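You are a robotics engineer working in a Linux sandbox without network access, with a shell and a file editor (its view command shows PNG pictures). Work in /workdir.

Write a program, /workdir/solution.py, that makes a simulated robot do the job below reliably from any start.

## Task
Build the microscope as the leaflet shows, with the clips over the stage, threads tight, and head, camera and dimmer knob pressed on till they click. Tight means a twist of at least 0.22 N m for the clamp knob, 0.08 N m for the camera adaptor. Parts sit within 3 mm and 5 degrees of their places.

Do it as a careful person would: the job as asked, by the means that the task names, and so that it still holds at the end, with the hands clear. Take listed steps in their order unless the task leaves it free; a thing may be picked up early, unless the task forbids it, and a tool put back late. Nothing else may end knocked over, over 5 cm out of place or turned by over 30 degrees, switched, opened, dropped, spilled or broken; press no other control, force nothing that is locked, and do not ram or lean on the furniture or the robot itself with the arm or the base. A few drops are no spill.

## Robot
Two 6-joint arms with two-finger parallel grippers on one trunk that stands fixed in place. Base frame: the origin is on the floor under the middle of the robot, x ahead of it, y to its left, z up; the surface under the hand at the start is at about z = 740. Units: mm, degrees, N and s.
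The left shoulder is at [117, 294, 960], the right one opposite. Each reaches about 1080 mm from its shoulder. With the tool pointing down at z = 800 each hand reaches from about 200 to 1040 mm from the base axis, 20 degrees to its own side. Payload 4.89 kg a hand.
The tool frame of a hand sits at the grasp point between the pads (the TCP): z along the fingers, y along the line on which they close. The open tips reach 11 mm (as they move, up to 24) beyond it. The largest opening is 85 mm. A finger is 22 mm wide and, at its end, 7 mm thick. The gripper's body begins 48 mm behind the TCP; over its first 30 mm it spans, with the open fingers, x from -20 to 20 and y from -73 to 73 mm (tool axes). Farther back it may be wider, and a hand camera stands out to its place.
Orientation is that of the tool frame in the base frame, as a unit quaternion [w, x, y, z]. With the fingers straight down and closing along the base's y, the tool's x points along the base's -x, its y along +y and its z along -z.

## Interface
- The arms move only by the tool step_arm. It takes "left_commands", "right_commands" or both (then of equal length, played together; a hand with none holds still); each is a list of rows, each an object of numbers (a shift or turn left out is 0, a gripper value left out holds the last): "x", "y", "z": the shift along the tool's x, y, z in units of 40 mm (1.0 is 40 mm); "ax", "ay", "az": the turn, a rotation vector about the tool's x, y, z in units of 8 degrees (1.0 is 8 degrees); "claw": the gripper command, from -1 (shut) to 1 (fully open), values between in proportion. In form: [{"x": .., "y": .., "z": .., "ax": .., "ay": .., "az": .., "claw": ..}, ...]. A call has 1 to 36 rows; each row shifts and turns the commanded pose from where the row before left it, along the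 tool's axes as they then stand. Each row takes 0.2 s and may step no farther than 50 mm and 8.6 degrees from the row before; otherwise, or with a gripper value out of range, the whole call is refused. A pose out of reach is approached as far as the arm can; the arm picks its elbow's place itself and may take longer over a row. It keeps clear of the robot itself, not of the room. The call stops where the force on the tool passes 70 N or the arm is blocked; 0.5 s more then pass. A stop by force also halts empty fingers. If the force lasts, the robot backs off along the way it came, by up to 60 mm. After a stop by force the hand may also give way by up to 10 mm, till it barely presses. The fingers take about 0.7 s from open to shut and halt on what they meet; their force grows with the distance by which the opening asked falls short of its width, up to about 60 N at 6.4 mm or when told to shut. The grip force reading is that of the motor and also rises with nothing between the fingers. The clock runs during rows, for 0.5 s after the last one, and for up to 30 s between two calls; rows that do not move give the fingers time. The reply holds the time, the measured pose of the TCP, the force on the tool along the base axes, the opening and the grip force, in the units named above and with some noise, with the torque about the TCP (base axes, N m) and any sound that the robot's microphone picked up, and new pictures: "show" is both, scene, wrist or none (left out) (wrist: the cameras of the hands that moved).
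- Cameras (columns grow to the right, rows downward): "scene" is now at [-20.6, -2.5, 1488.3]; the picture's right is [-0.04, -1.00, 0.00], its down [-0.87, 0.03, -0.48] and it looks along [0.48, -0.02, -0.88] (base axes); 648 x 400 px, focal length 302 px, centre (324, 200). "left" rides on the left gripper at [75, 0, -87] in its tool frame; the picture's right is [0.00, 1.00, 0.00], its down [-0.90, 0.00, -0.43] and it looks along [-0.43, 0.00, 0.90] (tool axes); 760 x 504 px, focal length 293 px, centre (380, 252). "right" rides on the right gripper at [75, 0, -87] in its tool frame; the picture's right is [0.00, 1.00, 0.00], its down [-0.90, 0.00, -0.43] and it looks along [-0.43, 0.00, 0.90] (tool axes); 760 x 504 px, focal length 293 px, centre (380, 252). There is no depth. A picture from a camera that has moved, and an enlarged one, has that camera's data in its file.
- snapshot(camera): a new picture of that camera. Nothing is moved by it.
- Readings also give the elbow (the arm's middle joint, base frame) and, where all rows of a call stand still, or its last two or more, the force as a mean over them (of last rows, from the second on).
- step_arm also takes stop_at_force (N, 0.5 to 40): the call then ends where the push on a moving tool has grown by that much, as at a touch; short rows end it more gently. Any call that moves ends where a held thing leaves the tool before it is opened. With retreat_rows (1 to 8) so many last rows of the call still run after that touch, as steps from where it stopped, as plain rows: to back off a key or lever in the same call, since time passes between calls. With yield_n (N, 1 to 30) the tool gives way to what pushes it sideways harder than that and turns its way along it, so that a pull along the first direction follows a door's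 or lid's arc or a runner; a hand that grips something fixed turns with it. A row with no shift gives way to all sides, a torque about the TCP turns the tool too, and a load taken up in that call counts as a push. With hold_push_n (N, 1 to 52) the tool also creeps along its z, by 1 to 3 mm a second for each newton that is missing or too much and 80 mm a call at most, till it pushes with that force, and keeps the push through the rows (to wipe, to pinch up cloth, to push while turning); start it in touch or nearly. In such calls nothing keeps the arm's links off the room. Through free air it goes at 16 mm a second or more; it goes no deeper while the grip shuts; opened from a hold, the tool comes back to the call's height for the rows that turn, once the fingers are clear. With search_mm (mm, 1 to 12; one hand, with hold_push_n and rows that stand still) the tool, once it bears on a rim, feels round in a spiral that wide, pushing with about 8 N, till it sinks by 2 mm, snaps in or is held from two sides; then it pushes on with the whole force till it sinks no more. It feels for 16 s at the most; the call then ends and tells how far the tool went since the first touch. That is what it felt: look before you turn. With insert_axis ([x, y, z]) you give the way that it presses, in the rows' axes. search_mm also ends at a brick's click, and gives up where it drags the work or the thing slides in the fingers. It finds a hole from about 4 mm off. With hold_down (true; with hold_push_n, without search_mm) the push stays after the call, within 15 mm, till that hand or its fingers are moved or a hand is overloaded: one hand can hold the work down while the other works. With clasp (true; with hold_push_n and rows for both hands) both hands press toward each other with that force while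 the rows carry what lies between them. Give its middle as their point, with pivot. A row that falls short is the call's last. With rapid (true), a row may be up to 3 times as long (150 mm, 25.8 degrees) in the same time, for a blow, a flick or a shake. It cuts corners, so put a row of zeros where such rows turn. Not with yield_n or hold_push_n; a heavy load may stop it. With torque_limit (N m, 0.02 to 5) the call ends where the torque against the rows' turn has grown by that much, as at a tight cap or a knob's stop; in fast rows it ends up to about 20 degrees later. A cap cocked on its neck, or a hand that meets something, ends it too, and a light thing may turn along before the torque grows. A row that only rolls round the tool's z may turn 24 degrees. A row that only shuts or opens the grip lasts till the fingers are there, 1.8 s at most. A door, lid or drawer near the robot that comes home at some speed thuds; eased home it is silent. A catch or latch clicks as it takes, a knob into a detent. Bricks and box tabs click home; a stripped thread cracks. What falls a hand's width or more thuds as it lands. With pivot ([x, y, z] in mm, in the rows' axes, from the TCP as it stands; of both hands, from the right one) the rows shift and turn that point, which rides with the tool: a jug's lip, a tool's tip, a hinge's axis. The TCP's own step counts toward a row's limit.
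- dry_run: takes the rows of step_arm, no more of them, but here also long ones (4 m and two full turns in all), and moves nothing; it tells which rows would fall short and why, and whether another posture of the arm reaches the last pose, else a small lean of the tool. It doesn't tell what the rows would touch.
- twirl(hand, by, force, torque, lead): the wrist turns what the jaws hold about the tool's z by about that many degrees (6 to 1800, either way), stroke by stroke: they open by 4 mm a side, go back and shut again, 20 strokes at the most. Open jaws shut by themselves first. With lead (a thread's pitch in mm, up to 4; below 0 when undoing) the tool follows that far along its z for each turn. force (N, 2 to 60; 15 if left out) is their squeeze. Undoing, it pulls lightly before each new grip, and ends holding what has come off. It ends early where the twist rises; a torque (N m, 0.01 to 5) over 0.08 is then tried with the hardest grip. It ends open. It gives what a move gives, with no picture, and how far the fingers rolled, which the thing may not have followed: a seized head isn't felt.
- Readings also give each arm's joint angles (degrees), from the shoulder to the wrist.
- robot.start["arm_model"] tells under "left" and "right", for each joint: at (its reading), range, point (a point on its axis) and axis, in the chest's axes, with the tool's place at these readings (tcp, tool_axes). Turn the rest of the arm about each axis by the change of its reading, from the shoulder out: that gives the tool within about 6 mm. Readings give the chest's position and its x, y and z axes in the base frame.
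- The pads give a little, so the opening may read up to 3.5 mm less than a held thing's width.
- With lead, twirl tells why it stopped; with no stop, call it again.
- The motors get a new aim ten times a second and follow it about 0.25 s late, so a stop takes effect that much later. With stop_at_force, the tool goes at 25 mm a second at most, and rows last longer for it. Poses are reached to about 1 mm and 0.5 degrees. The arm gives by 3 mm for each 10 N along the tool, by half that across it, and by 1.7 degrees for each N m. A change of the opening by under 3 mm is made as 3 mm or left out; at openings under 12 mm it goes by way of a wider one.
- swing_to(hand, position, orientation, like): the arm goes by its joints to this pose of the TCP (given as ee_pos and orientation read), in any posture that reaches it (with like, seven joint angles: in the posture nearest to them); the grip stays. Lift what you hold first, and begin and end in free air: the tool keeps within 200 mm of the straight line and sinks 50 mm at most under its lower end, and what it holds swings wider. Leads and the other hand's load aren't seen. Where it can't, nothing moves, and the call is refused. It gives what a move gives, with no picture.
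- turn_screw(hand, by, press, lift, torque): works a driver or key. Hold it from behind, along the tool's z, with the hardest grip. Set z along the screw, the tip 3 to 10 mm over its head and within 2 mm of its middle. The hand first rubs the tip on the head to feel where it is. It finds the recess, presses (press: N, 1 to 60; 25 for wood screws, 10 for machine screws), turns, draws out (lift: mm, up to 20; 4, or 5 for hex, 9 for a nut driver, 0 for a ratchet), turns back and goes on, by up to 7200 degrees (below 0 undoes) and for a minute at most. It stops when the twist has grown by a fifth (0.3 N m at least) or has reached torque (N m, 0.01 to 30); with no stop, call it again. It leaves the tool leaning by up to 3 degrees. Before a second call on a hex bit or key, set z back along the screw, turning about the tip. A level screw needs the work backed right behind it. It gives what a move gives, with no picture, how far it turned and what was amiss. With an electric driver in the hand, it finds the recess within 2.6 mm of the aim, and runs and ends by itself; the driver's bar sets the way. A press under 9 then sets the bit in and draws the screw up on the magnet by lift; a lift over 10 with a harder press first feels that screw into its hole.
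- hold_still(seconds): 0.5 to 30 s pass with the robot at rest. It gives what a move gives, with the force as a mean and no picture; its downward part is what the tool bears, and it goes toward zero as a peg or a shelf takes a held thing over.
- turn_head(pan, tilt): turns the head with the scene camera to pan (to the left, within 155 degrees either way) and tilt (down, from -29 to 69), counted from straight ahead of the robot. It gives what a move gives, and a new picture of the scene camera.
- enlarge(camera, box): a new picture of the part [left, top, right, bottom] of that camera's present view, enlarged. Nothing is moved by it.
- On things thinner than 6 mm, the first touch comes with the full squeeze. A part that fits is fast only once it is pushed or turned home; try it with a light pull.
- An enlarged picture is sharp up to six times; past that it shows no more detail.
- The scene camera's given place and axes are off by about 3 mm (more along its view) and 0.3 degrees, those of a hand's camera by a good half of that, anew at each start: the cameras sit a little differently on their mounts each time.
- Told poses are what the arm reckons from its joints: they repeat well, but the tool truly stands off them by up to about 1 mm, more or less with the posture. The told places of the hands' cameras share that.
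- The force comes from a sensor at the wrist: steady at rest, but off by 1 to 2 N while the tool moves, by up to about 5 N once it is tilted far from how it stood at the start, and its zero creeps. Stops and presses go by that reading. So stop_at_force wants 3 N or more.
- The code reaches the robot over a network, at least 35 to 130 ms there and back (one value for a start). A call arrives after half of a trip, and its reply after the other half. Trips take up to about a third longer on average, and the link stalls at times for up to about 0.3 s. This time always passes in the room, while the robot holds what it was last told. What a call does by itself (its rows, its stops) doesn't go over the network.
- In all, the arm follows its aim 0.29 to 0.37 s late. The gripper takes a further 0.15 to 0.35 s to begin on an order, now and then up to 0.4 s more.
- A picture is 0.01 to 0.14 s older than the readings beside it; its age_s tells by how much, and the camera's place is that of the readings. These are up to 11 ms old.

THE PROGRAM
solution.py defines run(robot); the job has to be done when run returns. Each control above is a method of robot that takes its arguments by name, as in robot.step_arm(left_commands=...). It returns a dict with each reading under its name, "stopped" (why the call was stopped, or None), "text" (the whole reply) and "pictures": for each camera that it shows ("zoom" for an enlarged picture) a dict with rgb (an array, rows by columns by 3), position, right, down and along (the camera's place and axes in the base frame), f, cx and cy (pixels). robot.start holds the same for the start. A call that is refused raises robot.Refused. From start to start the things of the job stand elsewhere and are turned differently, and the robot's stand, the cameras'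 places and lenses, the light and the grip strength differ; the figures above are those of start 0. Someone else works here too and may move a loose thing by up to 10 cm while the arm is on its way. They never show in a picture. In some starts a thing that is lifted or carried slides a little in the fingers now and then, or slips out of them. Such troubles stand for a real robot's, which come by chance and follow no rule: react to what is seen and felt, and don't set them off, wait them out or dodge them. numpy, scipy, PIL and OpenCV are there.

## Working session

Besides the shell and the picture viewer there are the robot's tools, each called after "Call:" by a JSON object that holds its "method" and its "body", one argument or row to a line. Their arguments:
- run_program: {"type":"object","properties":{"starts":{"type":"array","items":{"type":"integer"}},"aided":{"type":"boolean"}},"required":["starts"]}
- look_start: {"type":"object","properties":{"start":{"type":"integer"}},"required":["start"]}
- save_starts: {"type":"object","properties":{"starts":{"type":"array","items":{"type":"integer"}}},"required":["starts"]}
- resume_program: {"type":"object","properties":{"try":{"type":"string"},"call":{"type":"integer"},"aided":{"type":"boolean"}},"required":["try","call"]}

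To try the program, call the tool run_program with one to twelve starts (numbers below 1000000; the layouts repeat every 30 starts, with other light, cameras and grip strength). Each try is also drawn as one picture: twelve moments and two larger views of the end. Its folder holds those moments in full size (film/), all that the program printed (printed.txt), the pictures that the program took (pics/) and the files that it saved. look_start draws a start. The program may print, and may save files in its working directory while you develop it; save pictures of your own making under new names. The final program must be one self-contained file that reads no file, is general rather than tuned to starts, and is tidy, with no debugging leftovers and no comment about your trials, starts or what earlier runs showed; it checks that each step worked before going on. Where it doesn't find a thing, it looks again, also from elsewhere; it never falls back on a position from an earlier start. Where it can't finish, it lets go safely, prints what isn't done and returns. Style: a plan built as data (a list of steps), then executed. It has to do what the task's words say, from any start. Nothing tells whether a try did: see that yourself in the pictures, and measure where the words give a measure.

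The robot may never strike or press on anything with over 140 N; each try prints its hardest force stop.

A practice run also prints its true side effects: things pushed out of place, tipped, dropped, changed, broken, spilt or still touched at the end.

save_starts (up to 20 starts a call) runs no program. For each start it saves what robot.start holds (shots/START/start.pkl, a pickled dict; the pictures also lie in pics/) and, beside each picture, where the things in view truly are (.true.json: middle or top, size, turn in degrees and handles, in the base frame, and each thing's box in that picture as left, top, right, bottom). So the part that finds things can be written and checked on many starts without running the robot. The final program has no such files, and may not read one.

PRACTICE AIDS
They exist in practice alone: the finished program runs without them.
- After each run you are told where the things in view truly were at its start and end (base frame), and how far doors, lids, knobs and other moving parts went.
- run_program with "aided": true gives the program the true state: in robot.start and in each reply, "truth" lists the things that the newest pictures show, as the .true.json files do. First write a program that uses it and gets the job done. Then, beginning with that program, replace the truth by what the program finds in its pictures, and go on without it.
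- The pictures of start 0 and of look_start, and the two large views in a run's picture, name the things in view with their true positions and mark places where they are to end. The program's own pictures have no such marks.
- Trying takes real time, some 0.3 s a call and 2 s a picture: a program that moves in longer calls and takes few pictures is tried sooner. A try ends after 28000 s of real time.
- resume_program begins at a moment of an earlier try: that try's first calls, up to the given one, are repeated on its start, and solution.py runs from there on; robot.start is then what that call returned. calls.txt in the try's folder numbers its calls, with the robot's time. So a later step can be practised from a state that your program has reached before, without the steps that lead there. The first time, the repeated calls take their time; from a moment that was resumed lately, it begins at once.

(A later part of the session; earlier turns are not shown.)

```bash
cd /workdir && cat src/a_geo.py src/b_shape.py src/c_kit.py
```

```text
import itertools
import math
from dataclasses import dataclass, field
from functools import cache, cached_property

import cv2
import numpy as np
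from scipy import ndimage
from scipy.spatial import ConvexHull, cKDTree
from scipy.spatial.transform import Rotation

# ---------------------------------------------------------------------------
# Geometry: poses are 4 x 4 matrices, lengths mm, angles degrees
# ---------------------------------------------------------------------------

X, Y, Z = np.eye(3)


def unit(v):
    v = np.asarray(v, float)
    return v / np.maximum(np.linalg.norm(v, axis=-1, keepdims=True), 1e-12)


def pose(rotation=None, position=(0, 0, 0)):
    T = np.eye(4)
    if rotation is not None:
        T[:3, :3] = rotation
    T[:3, 3] = position
    return T


def shift(x=0.0, y=0.0, z=0.0):
    return pose(None, (x, y, z))


def turn(axis, degrees):
    return pose(Rotation.from_rotvec(unit(axis) * math.radians(degrees)).as_matrix())


def moved(T, by):
    """T shifted by a vector in the outer frame."""
    return pose(T[:3, :3], T[:3, 3] + by)


def turned(T, rotation, about):
    """T turned in the outer frame about a point."""
    R = rotation[:3, :3]
    return pose(R @ T[:3, :3], R @ (T[:3, 3] - about) + about)


def inverse(T):
    return pose(T[:3, :3].T, -T[:3, :3].T @ T[:3, 3])


def apply(T, points):
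    """Points through one pose, or through a stack of poses."""
    points = np.asarray(points, float)
    if T.ndim == 2:
        return points @ T[:3, :3].T + T[:3, 3]
    return points @ T[:, :3, :3].transpose(0, 2, 1) + T[:, None, :3, 3]


def rotvec(R):
    return Rotation.from_matrix(R[..., :3, :3]).as_rotvec(degrees=True)


def angle(a, b):
    return math.degrees(math.acos(np.clip(unit(a) @ unit(b), -1, 1)))


def align(a, b):
    """The smallest turn that takes direction a to direction b."""
    axis = np.cross(unit(a), unit(b))
    if np.linalg.norm(axis) < 1e-9:
        axis = np.cross(a, X if abs(unit(a)[0]) < 0.9 else Y)
    return turn(axis, angle(a, b))


def heading(v):
    return math.degrees(math.atan2(v[1], v[0]))


def bearing(degrees):
    return np.array([math.cos(math.radians(degrees)), math.sin(math.radians(degrees)), 0.0])


def wrap(degrees, period=360.0):
    return (degrees + period / 2) % period - period / 2


def gap(A, B):
    """Distance and angle between two poses."""
    return (float(np.linalg.norm(A[:3, 3] - B[:3, 3])),
            float(np.linalg.norm(rotvec(A[:3, :3].T @ B[:3, :3]))))


def frame(z, y, position=(0, 0, 0)):
    """The pose with this z axis and its y axis as near to y as it can be."""
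    z = unit(z)
    x = unit(np.cross(y, z))
    return pose(np.column_stack([x, np.cross(z, x), z]), position)


def between(A, B, fractions):
    """Poses on the straight way from A to B."""
    s = np.asarray(fractions, float)[:, None]
    out = np.tile(np.eye(4), (len(s), 1, 1))
    out[:, :3, 3] = A[:3, 3] + s * (B[:3, 3] - A[:3, 3])
    way = rotvec(A[:3, :3].T @ B[:3, :3])
    out[:, :3, :3] = A[:3, :3] @ Rotation.from_rotvec(s * way, degrees=True).as_matrix()
    return out


# ---------------------------------------------------------------------------
# Shapes: profiles swept round a point (turned parts) or a rectangle (boxes)
# ---------------------------------------------------------------------------

MATERIALS = ("black", "grey", "glass", "white", "steel", "red", "blue", "brass",
             "yellow", "orange", "mat", "table", "other")
BLACK, GREY, GLASS, WHITE, STEEL, RED, BLUE, BRASS, YELLOW, ORANGE, MAT, TABLE, OTHER = range(13)


class Solid:
    """A profile swept round a core rectangle, or cut out of its shape's other solids.

    The profile is a closed list of (offset from the core, height[, material from here on])
    that runs outward along the bottom, up the outside and inward along the top.
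    """

    def __init__(self, profile, core=(0, 0), at=None, cut=False):
        self.outline = np.array([p[:2] for p in profile], float)
        self.materials = list(itertools.accumulate(
            profile[1:], lambda last, p: p[2] if len(p) > 2 else last, initial=profile[0][2]))
        self.core = np.array(core, float)
        self.at = np.eye(4) if at is None else at
        self.back = inverse(self.at).astype(np.float32)
        self.cut = cut
        self.hub = -self.core.min()
        self._tabulate()

    def _tabulate(self):
        outline = self.outline.copy()
        outline[outline[:, 0] <= self.hub, 0] -= 50
        self.low = (self.outline.min(0) - (0, 6) - (6 * (self.outline[:, 0].min() > self.hub), 0))
        span = self.outline.max(0) + 6 - self.low
        self.step = max(0.06, math.sqrt(span.prod() / 250e3))
        inside = np.zeros(np.ceil(span / self.step).astype(int)[::-1], np.uint8)
        corners = np.round(((outline - self.low) / self.step - 0.5) * 16).astype(np.int32)
        cv2.fillPoly(inside, [corners], 1, shift=4)
        outward, inward = (cv2.distanceTransform(m, cv2.DIST_L2, cv2.DIST_MASK_PRECISE)
                           for m in (1 - inside, inside))
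        self.table = ((outward - np.maximum(inward - 1, 0)) * self.step).astype(np.float32)

    def distance(self, points):
        p = points @ self.back[:3, :3].T + self.back[:3, 3]
        a = np.abs(p[..., 0]) - np.float32(self.core[0])
        b = np.abs(p[..., 1]) - np.float32(self.core[1])
        d = np.sqrt(np.maximum(a, 0) ** 2 + np.maximum(b, 0) ** 2) + np.minimum(np.maximum(a, b), 0)
        u = (d - float(self.low[0])) / self.step
        v = (p[..., 2] - float(self.low[1])) / self.step
        rows, columns = self.table.shape
        i, j = np.clip(u, 0, columns - 0.5), np.clip(v, 0, rows - 0.5)
        beyond = np.sqrt((u - i) ** 2 + (v - j) ** 2) * self.step
        return self.table[j.astype(np.int32), i.astype(np.int32)] + beyond

    def _stations(self, spacing):
        """Round the outline: a place on the core (-1..1 each way) and the outward direction."""
        stations = []
        corners = [(1, 1), (-1, 1), (-1, -1), (1, -1)]
        arc = 6 if self.core.any() else 12
        for k, corner in enumerate(corners):
            stations += [(*corner, 90 * (k + i / arc)) for i in range(arc)]
            count = math.ceil(2 * self.core[k % 2] / spacing)
            ahead = np.subtract(corners[(k + 1) % 4], corner)
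            stations += [(*(corner + ahead * i / count), 90 * (k + 1)) for i in range(count)]
        return np.array(stations + [(1, 1, 360)], float)

    def mesh(self, spacing):
        """Faces (middle, normal, area, material) and edges (middle, way, normals, crease)."""
        ends = np.roll(self.outline, -1, 0)
        way = unit(ends - self.outline)
        stations = self._stations(spacing)
        phi = np.radians(stations[:, 2])
        out = np.column_stack([np.cos(phi), np.sin(phi)])
        between_stations = unit(out[:-1] + out[1:])
        flip = -1 if self.cut else 1

        def ring(d, z):
            flat = stations[:, :2] * (self.core + min(d, 0)) + max(d, 0) * out
            return np.column_stack([flat, np.full(len(flat), z)])

        def normals(k):
            rise = np.full(len(between_stations), -way[k, 0])
            return flip * np.column_stack([between_stations * way[k, 1], rise])

        faces, edges = [], []
        for k, (start, end) in enumerate(zip(self.outline, ends)):
            if max(start[0], end[0]) <= self.hub:
                continue
            count = math.ceil(np.linalg.norm(end - start) / spacing - 1e-6)
            rings = [ring(*(start + (end - start) * i / count)) for i in range(count + 1)]
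            normal, ones = normals(k), np.ones(len(out) - 1)
            crease = start[0] > self.hub and (way[k] @ way[k - 1] < 0.88 or self.materials[k] != self.materials[k - 1])
            edges.append(((rings[0][1:] + rings[0][:-1]) / 2, np.diff(rings[0], axis=0),
                          normals(k - 1), normal, ones * crease))
            sharp = (stations[:-1, 2] % 90 == 45) & (max(start[0], end[0]) < 0.3)
            for lower, upper in zip(rings, rings[1:]):
                middle, along = (lower + upper) / 2, (upper - lower)[:-1]
                area = np.linalg.norm(np.cross(np.diff(middle, axis=0), along), axis=1)
                faces.append(((middle[1:] + middle[:-1]) / 2, normal, area, ones * self.materials[k]))
                if abs(way[k, 1]) > 0.1:
                    edges.append((middle[:-1], along, np.roll(normal, 1, 0), normal, sharp))
        faces, edges = ([np.concatenate(column) for column in zip(*rows)] for rows in (faces, edges))
        R = self.at[:3, :3].T
        return ([apply(self.at, faces[0]), faces[1] @ R, faces[2], faces[3].astype(int)],
                [apply(self.at, edges[0]), edges[1] @ R, edges[2] @ R, edges[3] @ R, edges[4] > 0])


def lathe(*profile, at=None, cut=False):
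    return Solid(profile, at=at, cut=cut)


def disc(radius, bottom, top, material, chamfer=0.0, at=None):
    c = max(chamfer, 0.01)
    return lathe((0, bottom, material), (radius - c, bottom), (radius, bottom + c), (radius, top - c),
                 (radius - c, top), (0, top), at=at)


def bore(radius, bottom, top, material, at=None, chamfer=0.01, floor=None):
    """A blind hole from above; the rim is at top."""
    return lathe((0, bottom, material if floor is None else floor), (radius, bottom, material),
                 (radius, top - chamfer), (radius + chamfer, top), (radius + chamfer, top + 3, OTHER),
                 (0, top + 3), at=at, cut=True)


def block(size, bottom, top, material, corner=0.0, fillet=0.0, at=None, hole=None, floor=None,
          chamfer=0.8):
    """A box with rounded corners and edges, and a square hole through it or down to a floor."""
    core = np.array(size) / 2 - corner
    arc = np.radians([0, 11, 33.5, 56.5, 79, 90]) if fillet else np.zeros(1)
    profile = [(corner - fillet * (1 - math.sin(a)), bottom + fillet * (1 - math.cos(a))) for a in arc]
    profile += [(d, top + bottom - z) for d, z in reversed(profile)]
    hub = -core.min()
    if hole is None:
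        profile = [(hub, bottom), *profile, (hub, top)]
    else:
        d = hole / 2 + hub
        profile += [(d + chamfer, top), (d, top - chamfer)]
        if floor is None:
            profile += [(d, bottom + chamfer), (d + chamfer, bottom)]
        else:
            profile = [(hub, bottom), *profile, (d, floor), (hub, floor)]
    return Solid([(*profile[0], material), *profile[1:]], core, at)


def thin_out(points, spacing):
    """Indices of about one point in each cell of this size."""
    return np.unique(np.round(points / spacing), axis=0, return_index=True)[1]


class Shape:
    """Solids that make one rigid thing, with samples of its surface and its edges.

    symmetry is the turn about z that leaves it as it was: 0 for a round thing.
    tips tells whether it may be found lying or leaning, flips whether it is the same upside down.
    """

    def __init__(self, name, solids, symmetry=360, spacing=2.0, tips=True, flips=False):
        self.name, self.symmetry, self.spacing, self.tips, self.flips = name, symmetry, spacing, tips, flips
        self.solids = sorted(solids, key=lambda solid: solid.cut)
        meshes = [solid.mesh(spacing) for solid in self.solids]
        self.hulls = [(solid, edges[0][ConvexHull(edges[0], qhull_options="QJ").vertices])
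                      for solid, (_, edges) in zip(self.solids, meshes) if not solid.cut]
        faces, edges = ([np.concatenate(column) for column in zip(*rows)] for rows in zip(*meshes))
        keep = self._exposed(faces[0], faces[1]) & (faces[2] > 1e-3)
        self.points, self.normals, self.areas, self.materials = (a[keep] for a in faces)
        keep = self._exposed(edges[0], unit(edges[2] + edges[3])) & (np.abs(edges[1]).sum(1) > 0.05)
        self.edges, self.ways, self.before, self.after, self.creases = (a[keep] for a in edges)
        self.low, self.high = self.edges.min(0), self.edges.max(0)
        self.middle = (self.low + self.high) / 2
        self.radius = float(np.linalg.norm(self.edges - self.middle, axis=1).max())
        self.corners = self.edges[ConvexHull(self.edges).vertices]
        skin = np.concatenate([self.edges[self.creases], self.edges, self.points])
        self.skin = skin[thin_out(skin, max(4.0, 1.3 * spacing))]
        feet = np.concatenate([self.corners, self.edges[self.creases]])
        self.feet = feet[thin_out(feet, 2 + self.radius / 6)].astype(np.float32)

    def _exposed(self, points, normals):
        depth = 0.1 + 2 * max(solid.step for solid in self.solids)
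        return (np.abs(self.distance(points)) < depth) & (self.distance(points + 3 * depth * normals) > 0)

    def distance(self, points):
        """Signed distance from the surface, in the shape's own frame."""
        points = np.asarray(points, np.float32)
        d = self.solids[0].distance(points)
        for solid in self.solids[1:]:
            d = np.maximum(d, -solid.distance(points)) if solid.cut else np.minimum(d, solid.distance(points))
        return d

    @cached_property
    def balance(self):
        """Its centre of mass."""
        points = np.random.default_rng(0).uniform(self.low, self.high, (30000, 3))
        return points[self.distance(points) < 0].mean(0) * ((1, 0, 1) if self.symmetry == 360 else (0, 0, 1))

    @cached_property
    def rests(self):
        """Turns in which the shape comes to lie when it is dropped on a level surface."""
        rng, corners = np.random.default_rng(0), (self.corners - self.balance).astype(np.float32)
        downs = unit(rng.normal(size=(100, 3)))
        for wobble in np.geomspace(0.25, 0.004, 30):
            tries = unit(downs[:, None] + wobble * rng.normal(size=(100, 8, 3)) * (np.arange(8) > 0)[:, None])
            downs = tries[np.arange(100), (tries.astype(np.float32) @ corners.T).max(2).argmin(1)]
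        return np.array([align(down, -Z) for down in downs])

    def copies(self, T, step=15):
        """The poses that can't be told from T."""
        return np.array([T @ turn(Z, spin) for spin in range(0, 360, self.symmetry or step)])

    def apart(self, A, B):
        """Distance and angle between two of its poses."""
        distance = float(np.linalg.norm(apply(A, self.middle) - apply(B, self.middle)))
        if self.symmetry == 0:
            return distance, angle(A[:3, 2], B[:3, 2])
        return distance, min(gap(A, copy)[1] for copy in self.copies(B))

    def hides(self, points, eye):
        """Which points the shape hides from the eye; both are given in its own frame."""
        toward = unit(eye - points)
        along = np.einsum("ij,ij->i", self.middle - points, toward)
        half = self.radius ** 2 - ((self.middle - points) ** 2).sum(1) + along ** 2
        half = np.sqrt(np.maximum(half, 0))
        at = np.maximum(along - half, 0.2)
        end = np.minimum(along + half, np.linalg.norm(eye - points, axis=1))
        hidden = np.zeros(len(points), bool)
        live = np.flatnonzero(at < end)
        while len(live):
            steps = at[live, None] + np.arange(6) * (0.25 + 0.06 * np.minimum(at[live, None], 20))
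            d = self.distance(points[live, None] + steps[..., None] * toward[live, None])
            hidden[live] = d.min(1) < -0.02
            at[live] = steps[:, -1] + np.maximum(d[:, -1], 0.4)
            live = live[~hidden[live] & (at[live] < end[live])]
        return hidden

    def outline(self, eye, most, rng, wanted=True):
        """Indices of up to most of the wanted edge samples that show from the eye, evenly spread."""
        toward = unit(eye - self.edges)
        facing = (self.before * toward).sum(1) * (self.after * toward).sum(1)
        length = np.linalg.norm(np.cross(self.ways, toward), axis=1) * (self.creases | (facing < 0)) * wanted
        if not length.any():
            return np.zeros(0, int)
        chosen = np.unique(spread(length, 4 * most, rng))
        lifted = self.edges[chosen] + 0.15 * unit(self.before[chosen] + self.after[chosen])
        chosen = chosen[~self.hides(lifted, eye)]
        return chosen[spread(np.ones(len(chosen)), most, rng)] if len(chosen) > most else chosen


def spread(weights, count, rng):
    """count indices, each as often as its weight asks."""
    total = np.cumsum(weights)
    return np.searchsorted(total, (np.arange(count) + rng.uniform(0.1, 0.9, count)) * total[-1] / count)


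@dataclass(eq=False)
class Body:
    """A shape at a pose."""
    shape: Shape
    T: np.ndarray

    @property
    def middle(self):
        return apply(self.T, self.shape.middle)

    @property
    def skin(self):
        return apply(self.T, self.shape.skin)

    @property
    def bounds(self):
        corners = apply(self.T, self.shape.corners)
        return corners.min(0), corners.max(0)

    def distance(self, points):
        return self.shape.distance(apply(inverse(self.T), points))

    def hides(self, points, eye):
        back = inverse(self.T)
        return self.shape.hides(apply(back, points), apply(back, eye))

    def near(self, other, margin=0.0):
        return np.linalg.norm(self.middle - other.middle) < self.shape.radius + other.shape.radius + margin

    def overlaps(self, other):
        """Whether the two take the same room."""
        if max(self.shape.spacing, other.shape.spacing) > 3 or not self.near(other):
            return False
        small, large = sorted((self, other), key=lambda body: body.shape.radius)
        return (large.distance(small.skin) < 0.5).mean() > 0.35


def clearance(points, radii, bodies, far=30.0):
    """For each set of balls (sets x balls x 3), its distance from the bodies, up to far."""
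    least = np.full(len(points), far)
    radii = np.broadcast_to(radii, points.shape[1])
    reach = far + radii.max()
    low, high = points.min(1) - reach, points.max(1) + reach
    for body in bodies:
        lowest, highest = body.bounds
        sets = np.flatnonzero(((low < highest) & (high > lowest)).all(1))
        if len(sets):
            off = np.abs(points[sets] - (lowest + highest) / 2) - (highest - lowest) / 2
            i, j = np.nonzero(np.maximum(np.maximum(off[..., 0], off[..., 1]), off[..., 2]) - radii
                              < least[sets, None])
            np.minimum.at(least, sets[i], body.distance(points[sets[i], j]) - radii[j])
    return least


# ---------------------------------------------------------------------------
# The kit. Each part stands on z = 0 as it does in the finished microscope;
# x runs from the stage to the column, y to the left.
# ---------------------------------------------------------------------------

SIDEWAYS = turn(X, 90)      # takes a solid's z to -y
DECK = 22.0                 # the top of the base plate
COLUMN = 95.0               # from the optical axis to the column
CLIP_HOLES = ((25.0, 50.0), (25.0, -50.0))
DIMMER_PIN = (-55.0, -50.0)
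TUBE_HOLES = ((-22.0, 34.0), (-22.0, -34.0))
PHOTO_PORT = 15.5           # from the optical axis to the head's threaded stud


def sleeve(height, material, x=0.0):
    return block((34, 34), 0, height, material, 2.5, 2, shift(x), hole=22.6, chamfer=1.2)


def rack(name, size, height, radius, depth):
    return Shape(name, [block(size, 0, height, GREY, 3, 1),
                        *(bore(radius, height - depth, height, BLACK, shift(0, y), 0.6) for y in (30, -30))],
                 180, tips=False)


def make_kit():
    shapes = [
        Shape("base", [
            block((210, 150), 0, DECK, WHITE, 6.5, 0, shift(25)),
            block((22, 22), DECK - 1, DECK + 120, STEEL, 1, 1, shift(COLUMN)),
            disc(4, DECK + 119, DECK + 140, STEEL, 0.8, shift(COLUMN)),
            disc(3, DECK - 1, DECK + 10, STEEL, 0.6, shift(*DIMMER_PIN)),
            bore(28.5, DECK - 3, DECK, WHITE),
            *(bore(3.2, DECK - 15, DECK, BLACK, shift(*hole)) for hole in CLIP_HOLES)], spacing=3, tips=False),
        Shape("dimmer knob", [lathe(
            (0, 10, BLACK), (3.1, 10), (3.1, 0), (9.5, 0), (10, 0.5), (10, 14.3), (9.3, 15),
            (8.1, 15, YELLOW), (0, 15))], 0),
        Shape("stage plate", [disc(28, 0, 12, BLACK, 0.7)], 0),
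        Shape("stage clip", [
            lathe((0, 0, STEEL), (2.1, 0), (3, 0.9), (3, 14), (6.5, 14), (7, 14.5), (7, 26.2), (7.2, 26.3),
                  (7.2, 35.3), (6.4, 36), (0, 36)),
            block((36, 8.6), 23.1, 24.3, STEEL, at=shift(22))], spacing=1.5),
        Shape("long spacer", [sleeve(40, BLACK)], 90, flips=True),
        Shape("ring light", [
            lathe((18.3, 0, WHITE), (28.7, 0), (28.7, 3.8, BLACK), (28.7, 11.2), (27.9, 12), (19.1, 12),
                  (18.3, 11.2)),
            block((56, 22), 0, 12, BLACK, 1, 1, shift(52)), sleeve(28, BLACK, COLUMN)]),
        Shape("short spacer", [sleeve(16, BLUE)], 90, flips=True),
        Shape("focus arm", [
            block((54.4, 54.4), 0, 20, WHITE, 5.5, 2.5, hole=40.6, chamfer=1.2),
            block((58, 28), 0, 20, WHITE, 2, 2, shift(52.5)), sleeve(36, WHITE, COLUMN),
            *(disc(12.2, 16, 28, BLACK, 1, shift(COLUMN, 0, 18) @ turn(X, side)) for side in (90, -90))]),
        Shape("column washer", [lathe(
            (5.4, 0, BRASS), (15.3, 0), (15.9, 0.6), (15.9, 7.4), (15.3, 8), (5.4, 8), (4.4, 7), (4.4, 1))],
              0, flips=True),
        Shape("clamp knob", [lathe(
            (0, 15, RED), (4.25, 15), (4.25, 1.2), (5.4, 0), (16.2, 0), (16.85, 0.6), (16.85, 19.4), (16.2, 20),
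            (0, 20))], 0),
        Shape("zoom body", [
            disc(17, 0, 12, STEEL, 1), block((40, 40), 11, 41, BLACK, 2, 1.5),
            block((54, 54), 40, 74, WHITE, 5, 3.5, hole=30.6, floor=61), disc(13, 60, 61.4, GLASS),
            disc(12.3, 26, 38, ORANGE, 1, shift(0, 0, 58) @ SIDEWAYS)]),
        Shape("head", [
            block((30, 30), 0, 11, STEEL, 2, 1), block((44, 40), 10, 40.5, WHITE, 4, 2, shift(12.5)),
            block((36.4, 105), 10, 40.5, WHITE, 5, 2, shift(-21.8)),
            disc(5.9, 40, 49, STEEL, 0.8, shift(PHOTO_PORT)),
            *(bore(11.25, 22.5, 40.5, WHITE, shift(*hole), 0.8, GLASS) for hole in TUBE_HOLES)]),
        Shape("camera adaptor", [lathe(
            (0, 12, STEEL), (6, 12), (6, 0.8), (6.8, 0), (13.5, 0), (14, 0.5), (14, 23.5), (13.5, 24),
            (8, 24, BLACK), (8, 33), (7, 34), (5, 34, GLASS), (0, 34))], 0),
        Shape("camera", [lathe(
            (0, 12, BLUE), (8.25, 12), (8.25, 0), (17.3, 0), (18, 0.7), (18, 24, BLACK), (18, 29, BLUE),
            (18, 34.6), (16.5, 36.1), (12, 36.1, BLACK), (0, 36.1))], 0),
        Shape("eye tube", [lathe(
            (0, 0, STEEL), (10, 0), (11, 1), (11, 16), (13.3, 16), (14, 16.7), (14, 20, BLACK),
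            (14, 29.5, STEEL), (14, 37.4), (13.4, 38), (10.3, 38), (9.3, 37), (9.3, 22.5),
            (8, 22.5, GLASS), (0, 22.5))], 0),
        Shape("eyepiece", [lathe(
            (0, 0, STEEL), (8, 0), (9, 1), (9, 15, BLACK), (12, 15), (13, 16), (13, 19, WHITE),
            (13, 21, BLACK), (13, 36.1), (12, 37.1), (9, 37.1, GLASS), (0, 37.1))], 0),
        Shape("eye cup", [lathe(
            (13.35, 0, GREY), (16.4, 0), (16.4, 8), (17.5, 8.1), (17.5, 17.4), (16.9, 18), (12.5, 18), (10.5, 16),
            (10.5, 10), (13.35, 10))], 0),
        rack("clip rack", (26, 90), 16, 3.35, 15),
        rack("tube rack", (35, 101), 6, 11.5, 4),
        rack("eyepiece rack", (31, 101), 6, 9.5, 4),
        Shape("head rack", [block((48, 48), 0, 12, GREY, 3, 1, hole=31, floor=4)], 90, tips=False),
        Shape("scrap tray", [Solid([(-36.5, 0, RED), (7, 0), (7, 20), (4.5, 20), (4.5, 2), (-36.5, 2)], (41.5, 36.5))],
              180, spacing=3, tips=False),
        Shape("mat", [block((550, 630), 0, 10, MAT, 2)], 180, spacing=12),
        Shape("table", [block((830, 1360), -30, 0, TABLE)], spacing=40),
        Shape("unseen parts", [block((830, 1360), 0, 90, OTHER)], spacing=200),
        Shape("wall", [block((2000, 200), -700, 700, OTHER, at=shift(y=100))], spacing=400),
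        Shape("leaflet", [block((305, 430), -4, 0, OTHER, at=turn(Y, -58) @ shift(152.5)),
                          block((70, 430), 0, 110, OTHER, at=shift(125)),
                          block((260, 432), 0, 3, OTHER, at=shift(128))], spacing=12),
    ]
    return {shape.name: shape for shape in shapes}


KIT = make_kit()
```

```bash
cd /workdir && cat src/d_arm.py src/e_view.py
```

```text
# ---------------------------------------------------------------------------
# The gripper, in its tool frame
# ---------------------------------------------------------------------------

WIDEST = 85.0
LENS = frame((-0.4304, 0, 0.9026), (-0.9026, 0, -0.4304), (75, 0, -87))
FINGER = Shape("finger", [block((22, 37.5), -6.4, 0, OTHER, 4, at=shift(z=-18.75) @ SIDEWAYS),
                          block((15, 7), -44, -5.5, OTHER, at=shift(y=9.6)),
                          block((30, 31), -58, -42, OTHER, 1, at=shift(y=17))], spacing=3)
INNER_LINK = Shape("inner link", [block((39, 13), -3, 60, OTHER)], spacing=6)
OUTER_LINK = Shape("outer link", [block((30, 16), -7, 60, OTHER)], spacing=6)
PALM = Shape("palm", [block((40, 54), -80, -48, OTHER, 2), block((62, 90), -104, -72, OTHER, 20),
                      disc(39, -145, -95, OTHER), block((28, 42), -126, -77, OTHER, 2, at=shift(-44)),
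                      block((32, 32), -30, -4, OTHER, 2, at=LENS),
                      block((14, 20), 0, 50, OTHER, at=frame((0.9, 0, 0.43), Y, (35, 0, -126)))], spacing=8)
STAND = Shape("stand", [block((330, 1100), -223, -163, OTHER)], spacing=50)
HAND_BALLS = np.array([(0, 0, -105, 50), (0, 35, -50, 40), (0, -35, -50, 40), (0, 0, 0, 45), (78, 0, -98, 26)], float)


def tip_reach(opening):
    """How far beyond the TCP the finger tips are."""
    return math.sqrt(57.5 ** 2 - (opening / 2 - 5.7) ** 2) - 33.0


def hand_parts(opening, tool=np.eye(4)):
    half, tip = opening / 2, tip_reach(opening)
    swing = math.radians(40) - math.asin((half - 5.7) / 57.5)
    knuckle = np.array([0, 30.6 + 37 * math.cos(swing - 0.2), -83.5 + 37 * math.sin(swing - 0.2)])
    root = np.array([0, 13.2, -77.5])
    side = [(FINGER, shift(0, half, tip)),
            (INNER_LINK, frame((0, half + 7.5, tip - 44.5) - root, Y, root)),
            (OUTER_LINK, frame((0, half + 25.5, tip - 51) - knuckle, Y, knuckle))]
    return [Body(shape, tool @ mirror @ T) for shape, T in side for mirror in (np.eye(4), turn(Z, 180))] + [
        Body(PALM, tool)]



@cache
def hand_skin(opening):
    """Points on the gripper, and how far clear of things each is to stay."""
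    parts = hand_parts(opening)
    return (np.concatenate([part.skin for part in parts]),
            np.concatenate([np.full(len(part.shape.skin), 0.0 if part.shape is FINGER else 3.0) for part in parts]))


# ---------------------------------------------------------------------------
# An arm's joints and links
# ---------------------------------------------------------------------------

class Chain:
    """The six joints of an arm, from the robot's own account of them."""
    FOLDED = 146.0      # the elbow's angle beyond which the arm comes too near itself

    def __init__(self, model, chest):
        self.moving = [i for i, axis in enumerate(model["axis"]) if any(axis)]
        self.rest, self.limits = (np.array(model[key], float)[self.moving] for key in ("at", "range"))
        self.limits[2, 1] = self.FOLDED
        self.limits[4] = 20, 160
        self.points = p = apply(chest, np.array(model["point"])[self.moving])
        self.axes = a = unit(np.array(model["axis"])[self.moving] @ chest[:3, :3].T)
        self.tool = chest @ frame(model["tool_axes"][2], model["tool_axes"][1], model["tcp"])
        inward, down = unit(p[1] - p[0]), self.tool[:3, 2]
        elbow = p[2] + ((p[1] - p[2]) @ inward) * inward
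        wrist = p[5] - 100 * down
        links = [(0, p[0] - 165 * Z, p[0] + 65 * Z, 62), (0, p[0], p[1] + 70 * inward, 62),
                 (1, p[1], elbow, 56), (1, p[2] - 55 * inward, elbow + 70 * inward, 62),
                 (2, p[2], p[3], 42), (2, p[3] - 62 * inward, p[3] + 70 * inward, 42),
                 (3, p[4] - 55 * unit(wrist - p[4]), wrist, 42), (4, wrist - 55 * down, p[5], 42)]
        self.links = [(joint, Shape("link", [disc(r, 0, np.linalg.norm(end - start), OTHER, 8)], spacing=25),
                       moved(align(Z, end - start), start)) for joint, start, end, r in links]
        balls = []
        for joint, start, end, r in links:
            inset = 0.5 * r * unit(end - start)
            count = math.ceil(np.linalg.norm(end - start) / r) + 1
            balls += [(joint, *centre, r + 3) for centre in np.linspace(start + inset, end - inset, count)]
        balls = np.array(balls)
        self.ball_joints, self.ball_centres, self.ball_radii = balls[:, 0].astype(int), balls[:, 1:4], balls[:, 4]

    def frames(self, q):
        """For each set of joint angles, how each link has moved from the rest posture."""
        F = np.zeros((len(q), 6, 4, 4))
        turns = Rotation.from_rotvec(((q - self.rest)[..., None] * self.axes).reshape(-1, 3), degrees=True)
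        F[..., :3, :3] = turns.as_matrix().reshape(-1, 6, 3, 3)
        F[..., :3, 3] = self.points - (F[..., :3, :3] @ self.points[..., None])[..., 0]
        F[..., 3, 3] = 1
        for k in range(1, 6):
            F[:, k] = F[:, k - 1] @ F[:, k]
        return F

    def forward(self, q):
        return self.frames(q)[:, 5] @ self.tool

    def _guess(self, poses):
        q = np.tile([self.rest[0], 10.0, 110.0, 120.0, 90.0, 0.0], (len(poses), 1))
        now, wanted = (apply(T, [[0, 0, -240]])[:, 0] - self.points[0] for T in (self.forward(q), poses))
        swing = np.degrees(np.arctan2(wanted[:, 1], wanted[:, 0]) - np.arctan2(now[:, 1], now[:, 0]))
        q[:, 0] += wrap(swing) * self.axes[0, 2]
        R = self.forward(q)[:, :3, :3].transpose(0, 2, 1) @ poses[:, :3, :3]
        roll = np.degrees(np.arctan2(R[:, 1, 0] - R[:, 0, 1], R[:, 0, 0] + R[:, 1, 1]))
        q[:, 5] = roll * np.sign(self.axes[5] @ self.tool[:3, 2])
        return q

    def solve(self, poses, spare=3.0):
        """Joint angles (elbow up, wrist down) for tool poses, and whether they are within limits."""
        q = self._guess(poses)
        for _ in range(14):
            F = self.frames(q)
            T = F[:, 5] @ self.tool
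            miss = np.concatenate([poses[:, :3, 3] - T[:, :3, 3], 300 * np.radians(
                rotvec(poses[:, :3, :3] @ T[:, :3, :3].transpose(0, 2, 1)))], 1)
            if np.abs(miss).max() < 0.01:
                break
            axes = (F[..., :3, :3] @ self.axes[..., None])[..., 0]
            points = (F[..., :3, :3] @ self.points[..., None])[..., 0] + F[..., :3, 3]
            J = np.concatenate([np.cross(axes, T[:, None, :3, 3] - points), 300 * axes], 2)
            step = np.degrees(np.linalg.solve(J @ J.transpose(0, 2, 1) + 20 * np.eye(6), J @ miss[..., None]))[..., 0]
            q = q + step * np.minimum(1, 25 / (np.abs(step).max(1, keepdims=True) + 1e-9))
        q[:, 5] = wrap(q[:, 5])
        within = ((q > self.limits[:, 0] + spare) & (q < self.limits[:, 1] - spare)).all(1)
        return q, within & (np.abs(miss).max(1) < 0.5)

    def balls(self, q):
        F = self.frames(q)[:, self.ball_joints]
        return (F[..., :3, :3] @ self.ball_centres[..., None])[..., 0] + F[..., :3, 3]

    def self_clearance(self, balls, poses):
        """How far the wrist and the gripper are from the arm's own shoulder, upper arm and forearm."""
        hand = apply(poses, HAND_BALLS[:, :3])
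        joints = self.ball_joints

        def least(centres, radii, others):
            apart = np.linalg.norm(centres[:, :, None] - balls[:, None, others], axis=3)
            return (apart - radii[:, None] - self.ball_radii[others]).min((1, 2))

        return np.minimum(least(hand, HAND_BALLS[:, 3], joints <= 2),
                          least(balls[:, joints >= 3], self.ball_radii[joints >= 3], joints <= 1))

    def bodies(self, q):
        F = self.frames(q[None])[0]
        return [Body(shape, F[joint] @ T) for joint, shape, T in self.links]

# ---------------------------------------------------------------------------
# Pictures, and fitting a shape's edges to them
# ---------------------------------------------------------------------------

RNG = np.random.default_rng(0)


def camera_pose(picture):
    return frame(picture["along"], picture["down"], picture["position"])


class Camera:
    """A camera's told seat on what carries it, and how it is found to sit off that (mount)."""

    def __init__(self, name, picture, to_carrier):
        self.name, self.f = name, picture["f"]
        self.size = np.array(picture["rgb"].shape[1::-1])
        self.seat = to_carrier @ camera_pose(picture)
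        self.mount = np.eye(4)
        self.tint = None        # the mat's colour as this camera shows it


class View:
    """One picture, with the things that were in front of it (the robot's own hand)."""

    def __init__(self, picture, camera, screens=()):
        self.rgb = np.ascontiguousarray(picture["rgb"][..., :3])
        self.camera, self.screens = camera, list(screens)
        self.told = camera_pose(picture)
        self.f = picture["f"]
        self.centre = np.array([picture["cx"], picture["cy"]]) - 0.5
        self.size = np.array(self.rgb.shape[1::-1])

    @property
    def T(self):
        return self.told @ self.camera.mount

    @property
    def eye(self):
        return self.T[:3, 3]

    def project(self, points):
        """Pixels and depths of points."""
        c = apply(inverse(self.T), points)
        depth = np.maximum(c[..., 2], 1.0)
        return c[..., :2] * (self.f / depth[..., None]) + self.centre, depth

    def inside(self, pixels, margin=0.0):
        return ((pixels >= margin) & (pixels <= self.size - 1 - margin)).all(-1)

    def toned(self):
        """The picture with its dark tones stretched, so that their edges count too."""
        curve = np.log(np.arange(256, dtype=np.float32) + 25)
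        return cv2.GaussianBlur(curve[self.rgb], (0, 0), 0.8)


class Trace:
    """The edges that a picture shows near those expected of a body."""
    KEPT = 6

    def __init__(self, body, view, tones, screens, reach, most, wanted=True):
        shape, eye = body.shape, view.eye
        wanted = wanted & view.inside(view.project(apply(body.T, shape.edges))[0], 3)
        chosen = shape.outline(apply(inverse(body.T), eye), most, RNG, wanted)
        points = apply(body.T, shape.edges[chosen])
        pixels, depth = view.project(points)
        keep = np.ones(len(chosen), bool)
        lifted = points + 0.4 * unit(eye - points) + 0.2 * unit(shape.before + shape.after)[chosen] @ body.T[:3, :3].T
        for screen in [*view.screens, *screens]:
            keep[keep] = ~screen.hides(lifted[keep], eye)
        self.view, self.local = view, shape.edges[chosen[keep]]
        self.count = len(self.local)
        if not self.count:
            return
        pixels, self.scale = pixels[keep], depth[keep] / view.f
        ahead = view.project(apply(body.T, self.local + 0.05 * unit(shape.ways[chosen[keep]])))[0]
        along = unit(ahead - pixels)
        self.across = along[:, ::-1] * (1, -1)
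        self.start = (pixels * self.across).sum(1)
        self._find(tones, pixels, along, int(np.clip(reach / self.scale.mean(), 3, 60)))

    def _find(self, tones, pixels, along, reach):
        steps = np.arange(-reach - 2, reach + 3)
        line = pixels[:, None] + steps[:, None] * self.across[:, None]
        width = np.clip(0.35 / self.scale.mean(), 1.0, 2.5)
        rows = [cv2.remap(tones, (line + k * width * along[:, None]).astype(np.float32), None,
                          cv2.INTER_LINEAR, borderMode=cv2.BORDER_REPLICATE) for k in (-1, 0, 1)]
        mean = sum(rows) / 3
        slope = np.linalg.norm(mean[:, 2:] - mean[:, :-2], axis=2) / 2
        aslant = np.linalg.norm(rows[2] - rows[0], axis=2)[:, 2:-2] / (2 * width)
        left, middle, right = slope[:, :-2], slope[:, 1:-1], slope[:, 2:]
        noise = 0.008 + 1.5 * np.percentile(slope, 30)
        strength = np.maximum(middle - 1.5 * aslant, 0) * ((middle > left) & (middle >= right))
        strength = strength ** 2 / (strength ** 2 + (2 * noise) ** 2) * (0.7 + 0.3 * np.tanh(8 * strength))
        offset = steps[2:-2] + 0.5 * (left - right) / np.minimum(left + right - 2 * middle, -1e-6)
        best = np.argsort(-strength, axis=1)[:, :self.KEPT]
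        self.strength = np.take_along_axis(strength, best, 1)
        self.offset = np.take_along_axis(np.clip(offset, -reach - 1, reach + 1), best, 1)

    def match(self, T, blur):
        """For each sample: the way to its edge (mm), the belief in it, its place and its normal."""
        points = apply(T, self.local)
        pixels = self.view.project(points)[0]
        gone = (pixels * self.across).sum(1) - self.start
        misses = (self.offset - gone[:, None]) * self.scale[:, None]
        blur = np.maximum(blur, 0.9 * self.scale)[:, None]
        belief = self.strength * np.exp(-0.5 * (misses / blur) ** 2)
        total = belief.sum(1)
        R = self.view.T[:3, :3]
        slant = ((pixels - self.view.centre) * self.across).sum(1) / self.view.f
        normal = np.column_stack([self.across, -slant]) @ R.T
        return (belief * misses).sum(1) / (total + 1e-9), np.minimum(total, 1.0), points, normal


def twist(step, about):
    """The small motion (shift, turn in radians) about a point."""
    return moved(turned(np.eye(4), Rotation.from_rotvec(step[3:]).as_matrix(), about), step[:3])


def slack(shifts, turns, axes=None):
    """How firmly a pose is known beforehand: mm and degrees along the given axes."""
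    sigma = np.concatenate([np.broadcast_to(shifts, 3), np.radians(np.broadcast_to(turns, 3))])
    R = np.kron(np.eye(2), np.eye(3) if axes is None else axes[:3, :3])
    return R @ np.diag(sigma ** -2.0) @ R.T


@dataclass
class Fit:
    T: np.ndarray
    support: float          # the share of the expected edges that the pictures show
    count: int


def fit_edges(shape, T, views, screens=(), reach=3.0, prior=None, most=300, around=None):
    """The pose near T at which the shape's edges (those around a point of it) lie on the pictures' edges."""
    prior = slack(20, 30) if prior is None else prior
    expected = T
    pivot = shape.middle if around is None else around
    wanted = around is None or np.linalg.norm(shape.edges - around, axis=1) < 50
    views = [view for view in views if view.inside(view.project(apply(T, shape.skin))[0]).any()]
    tones = [view.toned() for view in views]
    blurs = np.geomspace(reach / 2, 0.1, 21).reshape(3, -1)
    for stage in blurs:
        traces = [Trace(Body(shape, T), view, tone, screens, 2 * stage[0] + 0.3, most, wanted)
                  for view, tone in zip(views, tones)]
        traces = [trace for trace in traces if trace.count > 5]
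        if not traces:
            return Fit(T, 0.0, 0)
        for blur in np.repeat(stage, 2):
            about = apply(T, pivot)
            miss, belief, points, normal = (np.concatenate(column) for column in
                                            zip(*(trace.match(T, blur) for trace in traces)))
            J = np.column_stack([normal, np.cross(points - about, normal)])
            weight = belief / (belief + 0.15) / (12 * (blur ** 2 + 0.04))
            off = np.concatenate([about - apply(expected, pivot),
                                  np.radians(rotvec(T[:3, :3] @ expected[:3, :3].T))])
            step = np.linalg.solve((J.T * weight) @ J + prior, J.T @ (weight * miss) - prior @ off)
            T = twist(step, about) @ T
    belief = np.concatenate([trace.match(T, 0.2)[1] for trace in traces])
    return Fit(T, float(belief.mean()), len(belief))


def fit_mounts(bodies, views, screens, reach=4.0, fixed=()):
    """Fit the bodies' poses and the cameras' mounts together to pictures from many sides."""
    bodies = [*bodies, *fixed]
    cameras = list({view.camera.name: view.camera for view in views}.values())
    tones = [view.toned() for view in views]
    size = 6 * (len(cameras) + len(bodies))
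    support = 0.0
    for stage in np.geomspace(reach / 2, 0.12, 24).reshape(4, -1):
        traces = [(k, Trace(body, view, tone, [b for b in [*bodies, *screens] if b is not body],
                            2 * stage[0] + 0.3, 400))
                  for k, body in enumerate(bodies) for view, tone in zip(views, tones)]
        traces = [(k, trace) for k, trace in traces if trace.count > 10]
        for blur in np.repeat(stage, 2):
            H, g, beliefs = np.eye(size) * 1e-3, np.zeros(size), []
            for c, camera in enumerate(cameras):
                firm = slack(*((3.0, 0.3) if camera.name == "scene" else (1.8, 0.18)))
                off = np.concatenate([camera.mount[:3, 3], np.radians(rotvec(camera.mount))])
                H[6 * c:6 * c + 6, 6 * c:6 * c + 6] += firm
                g[6 * c:6 * c + 6] -= firm @ off
            for k, trace in traces:
                view, body = trace.view, bodies[k]
                miss, belief, points, normal = trace.match(body.T, blur)
                c, b, R = 6 * cameras.index(view.camera), 6 * (len(cameras) + k), view.T[:3, :3]
                J = np.zeros((len(miss), size))
                J[:, c:c + 6] = -np.column_stack([normal @ R, np.cross(points - view.eye, normal) @ R])
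                J[:, b:b + 6] = np.column_stack([normal, np.cross(points - body.middle, normal)]) * (body not in fixed)
                weight = belief / (belief + 0.15) / (40 * (blur ** 2 + 0.04))
                H += (J.T * weight) @ J
                g += J.T @ (weight * miss)
                beliefs.append(belief)
            steps = np.linalg.solve(H, g).reshape(-1, 6)
            for camera, step in zip(cameras, steps):
                camera.mount = camera.mount @ twist(step, np.zeros(3))
            for body, step in zip(bodies, steps[len(cameras):]):
                body.T = twist(step, body.middle) @ body.T
            support = float(np.concatenate(beliefs).mean()) if beliefs else 0.0
    return support
```

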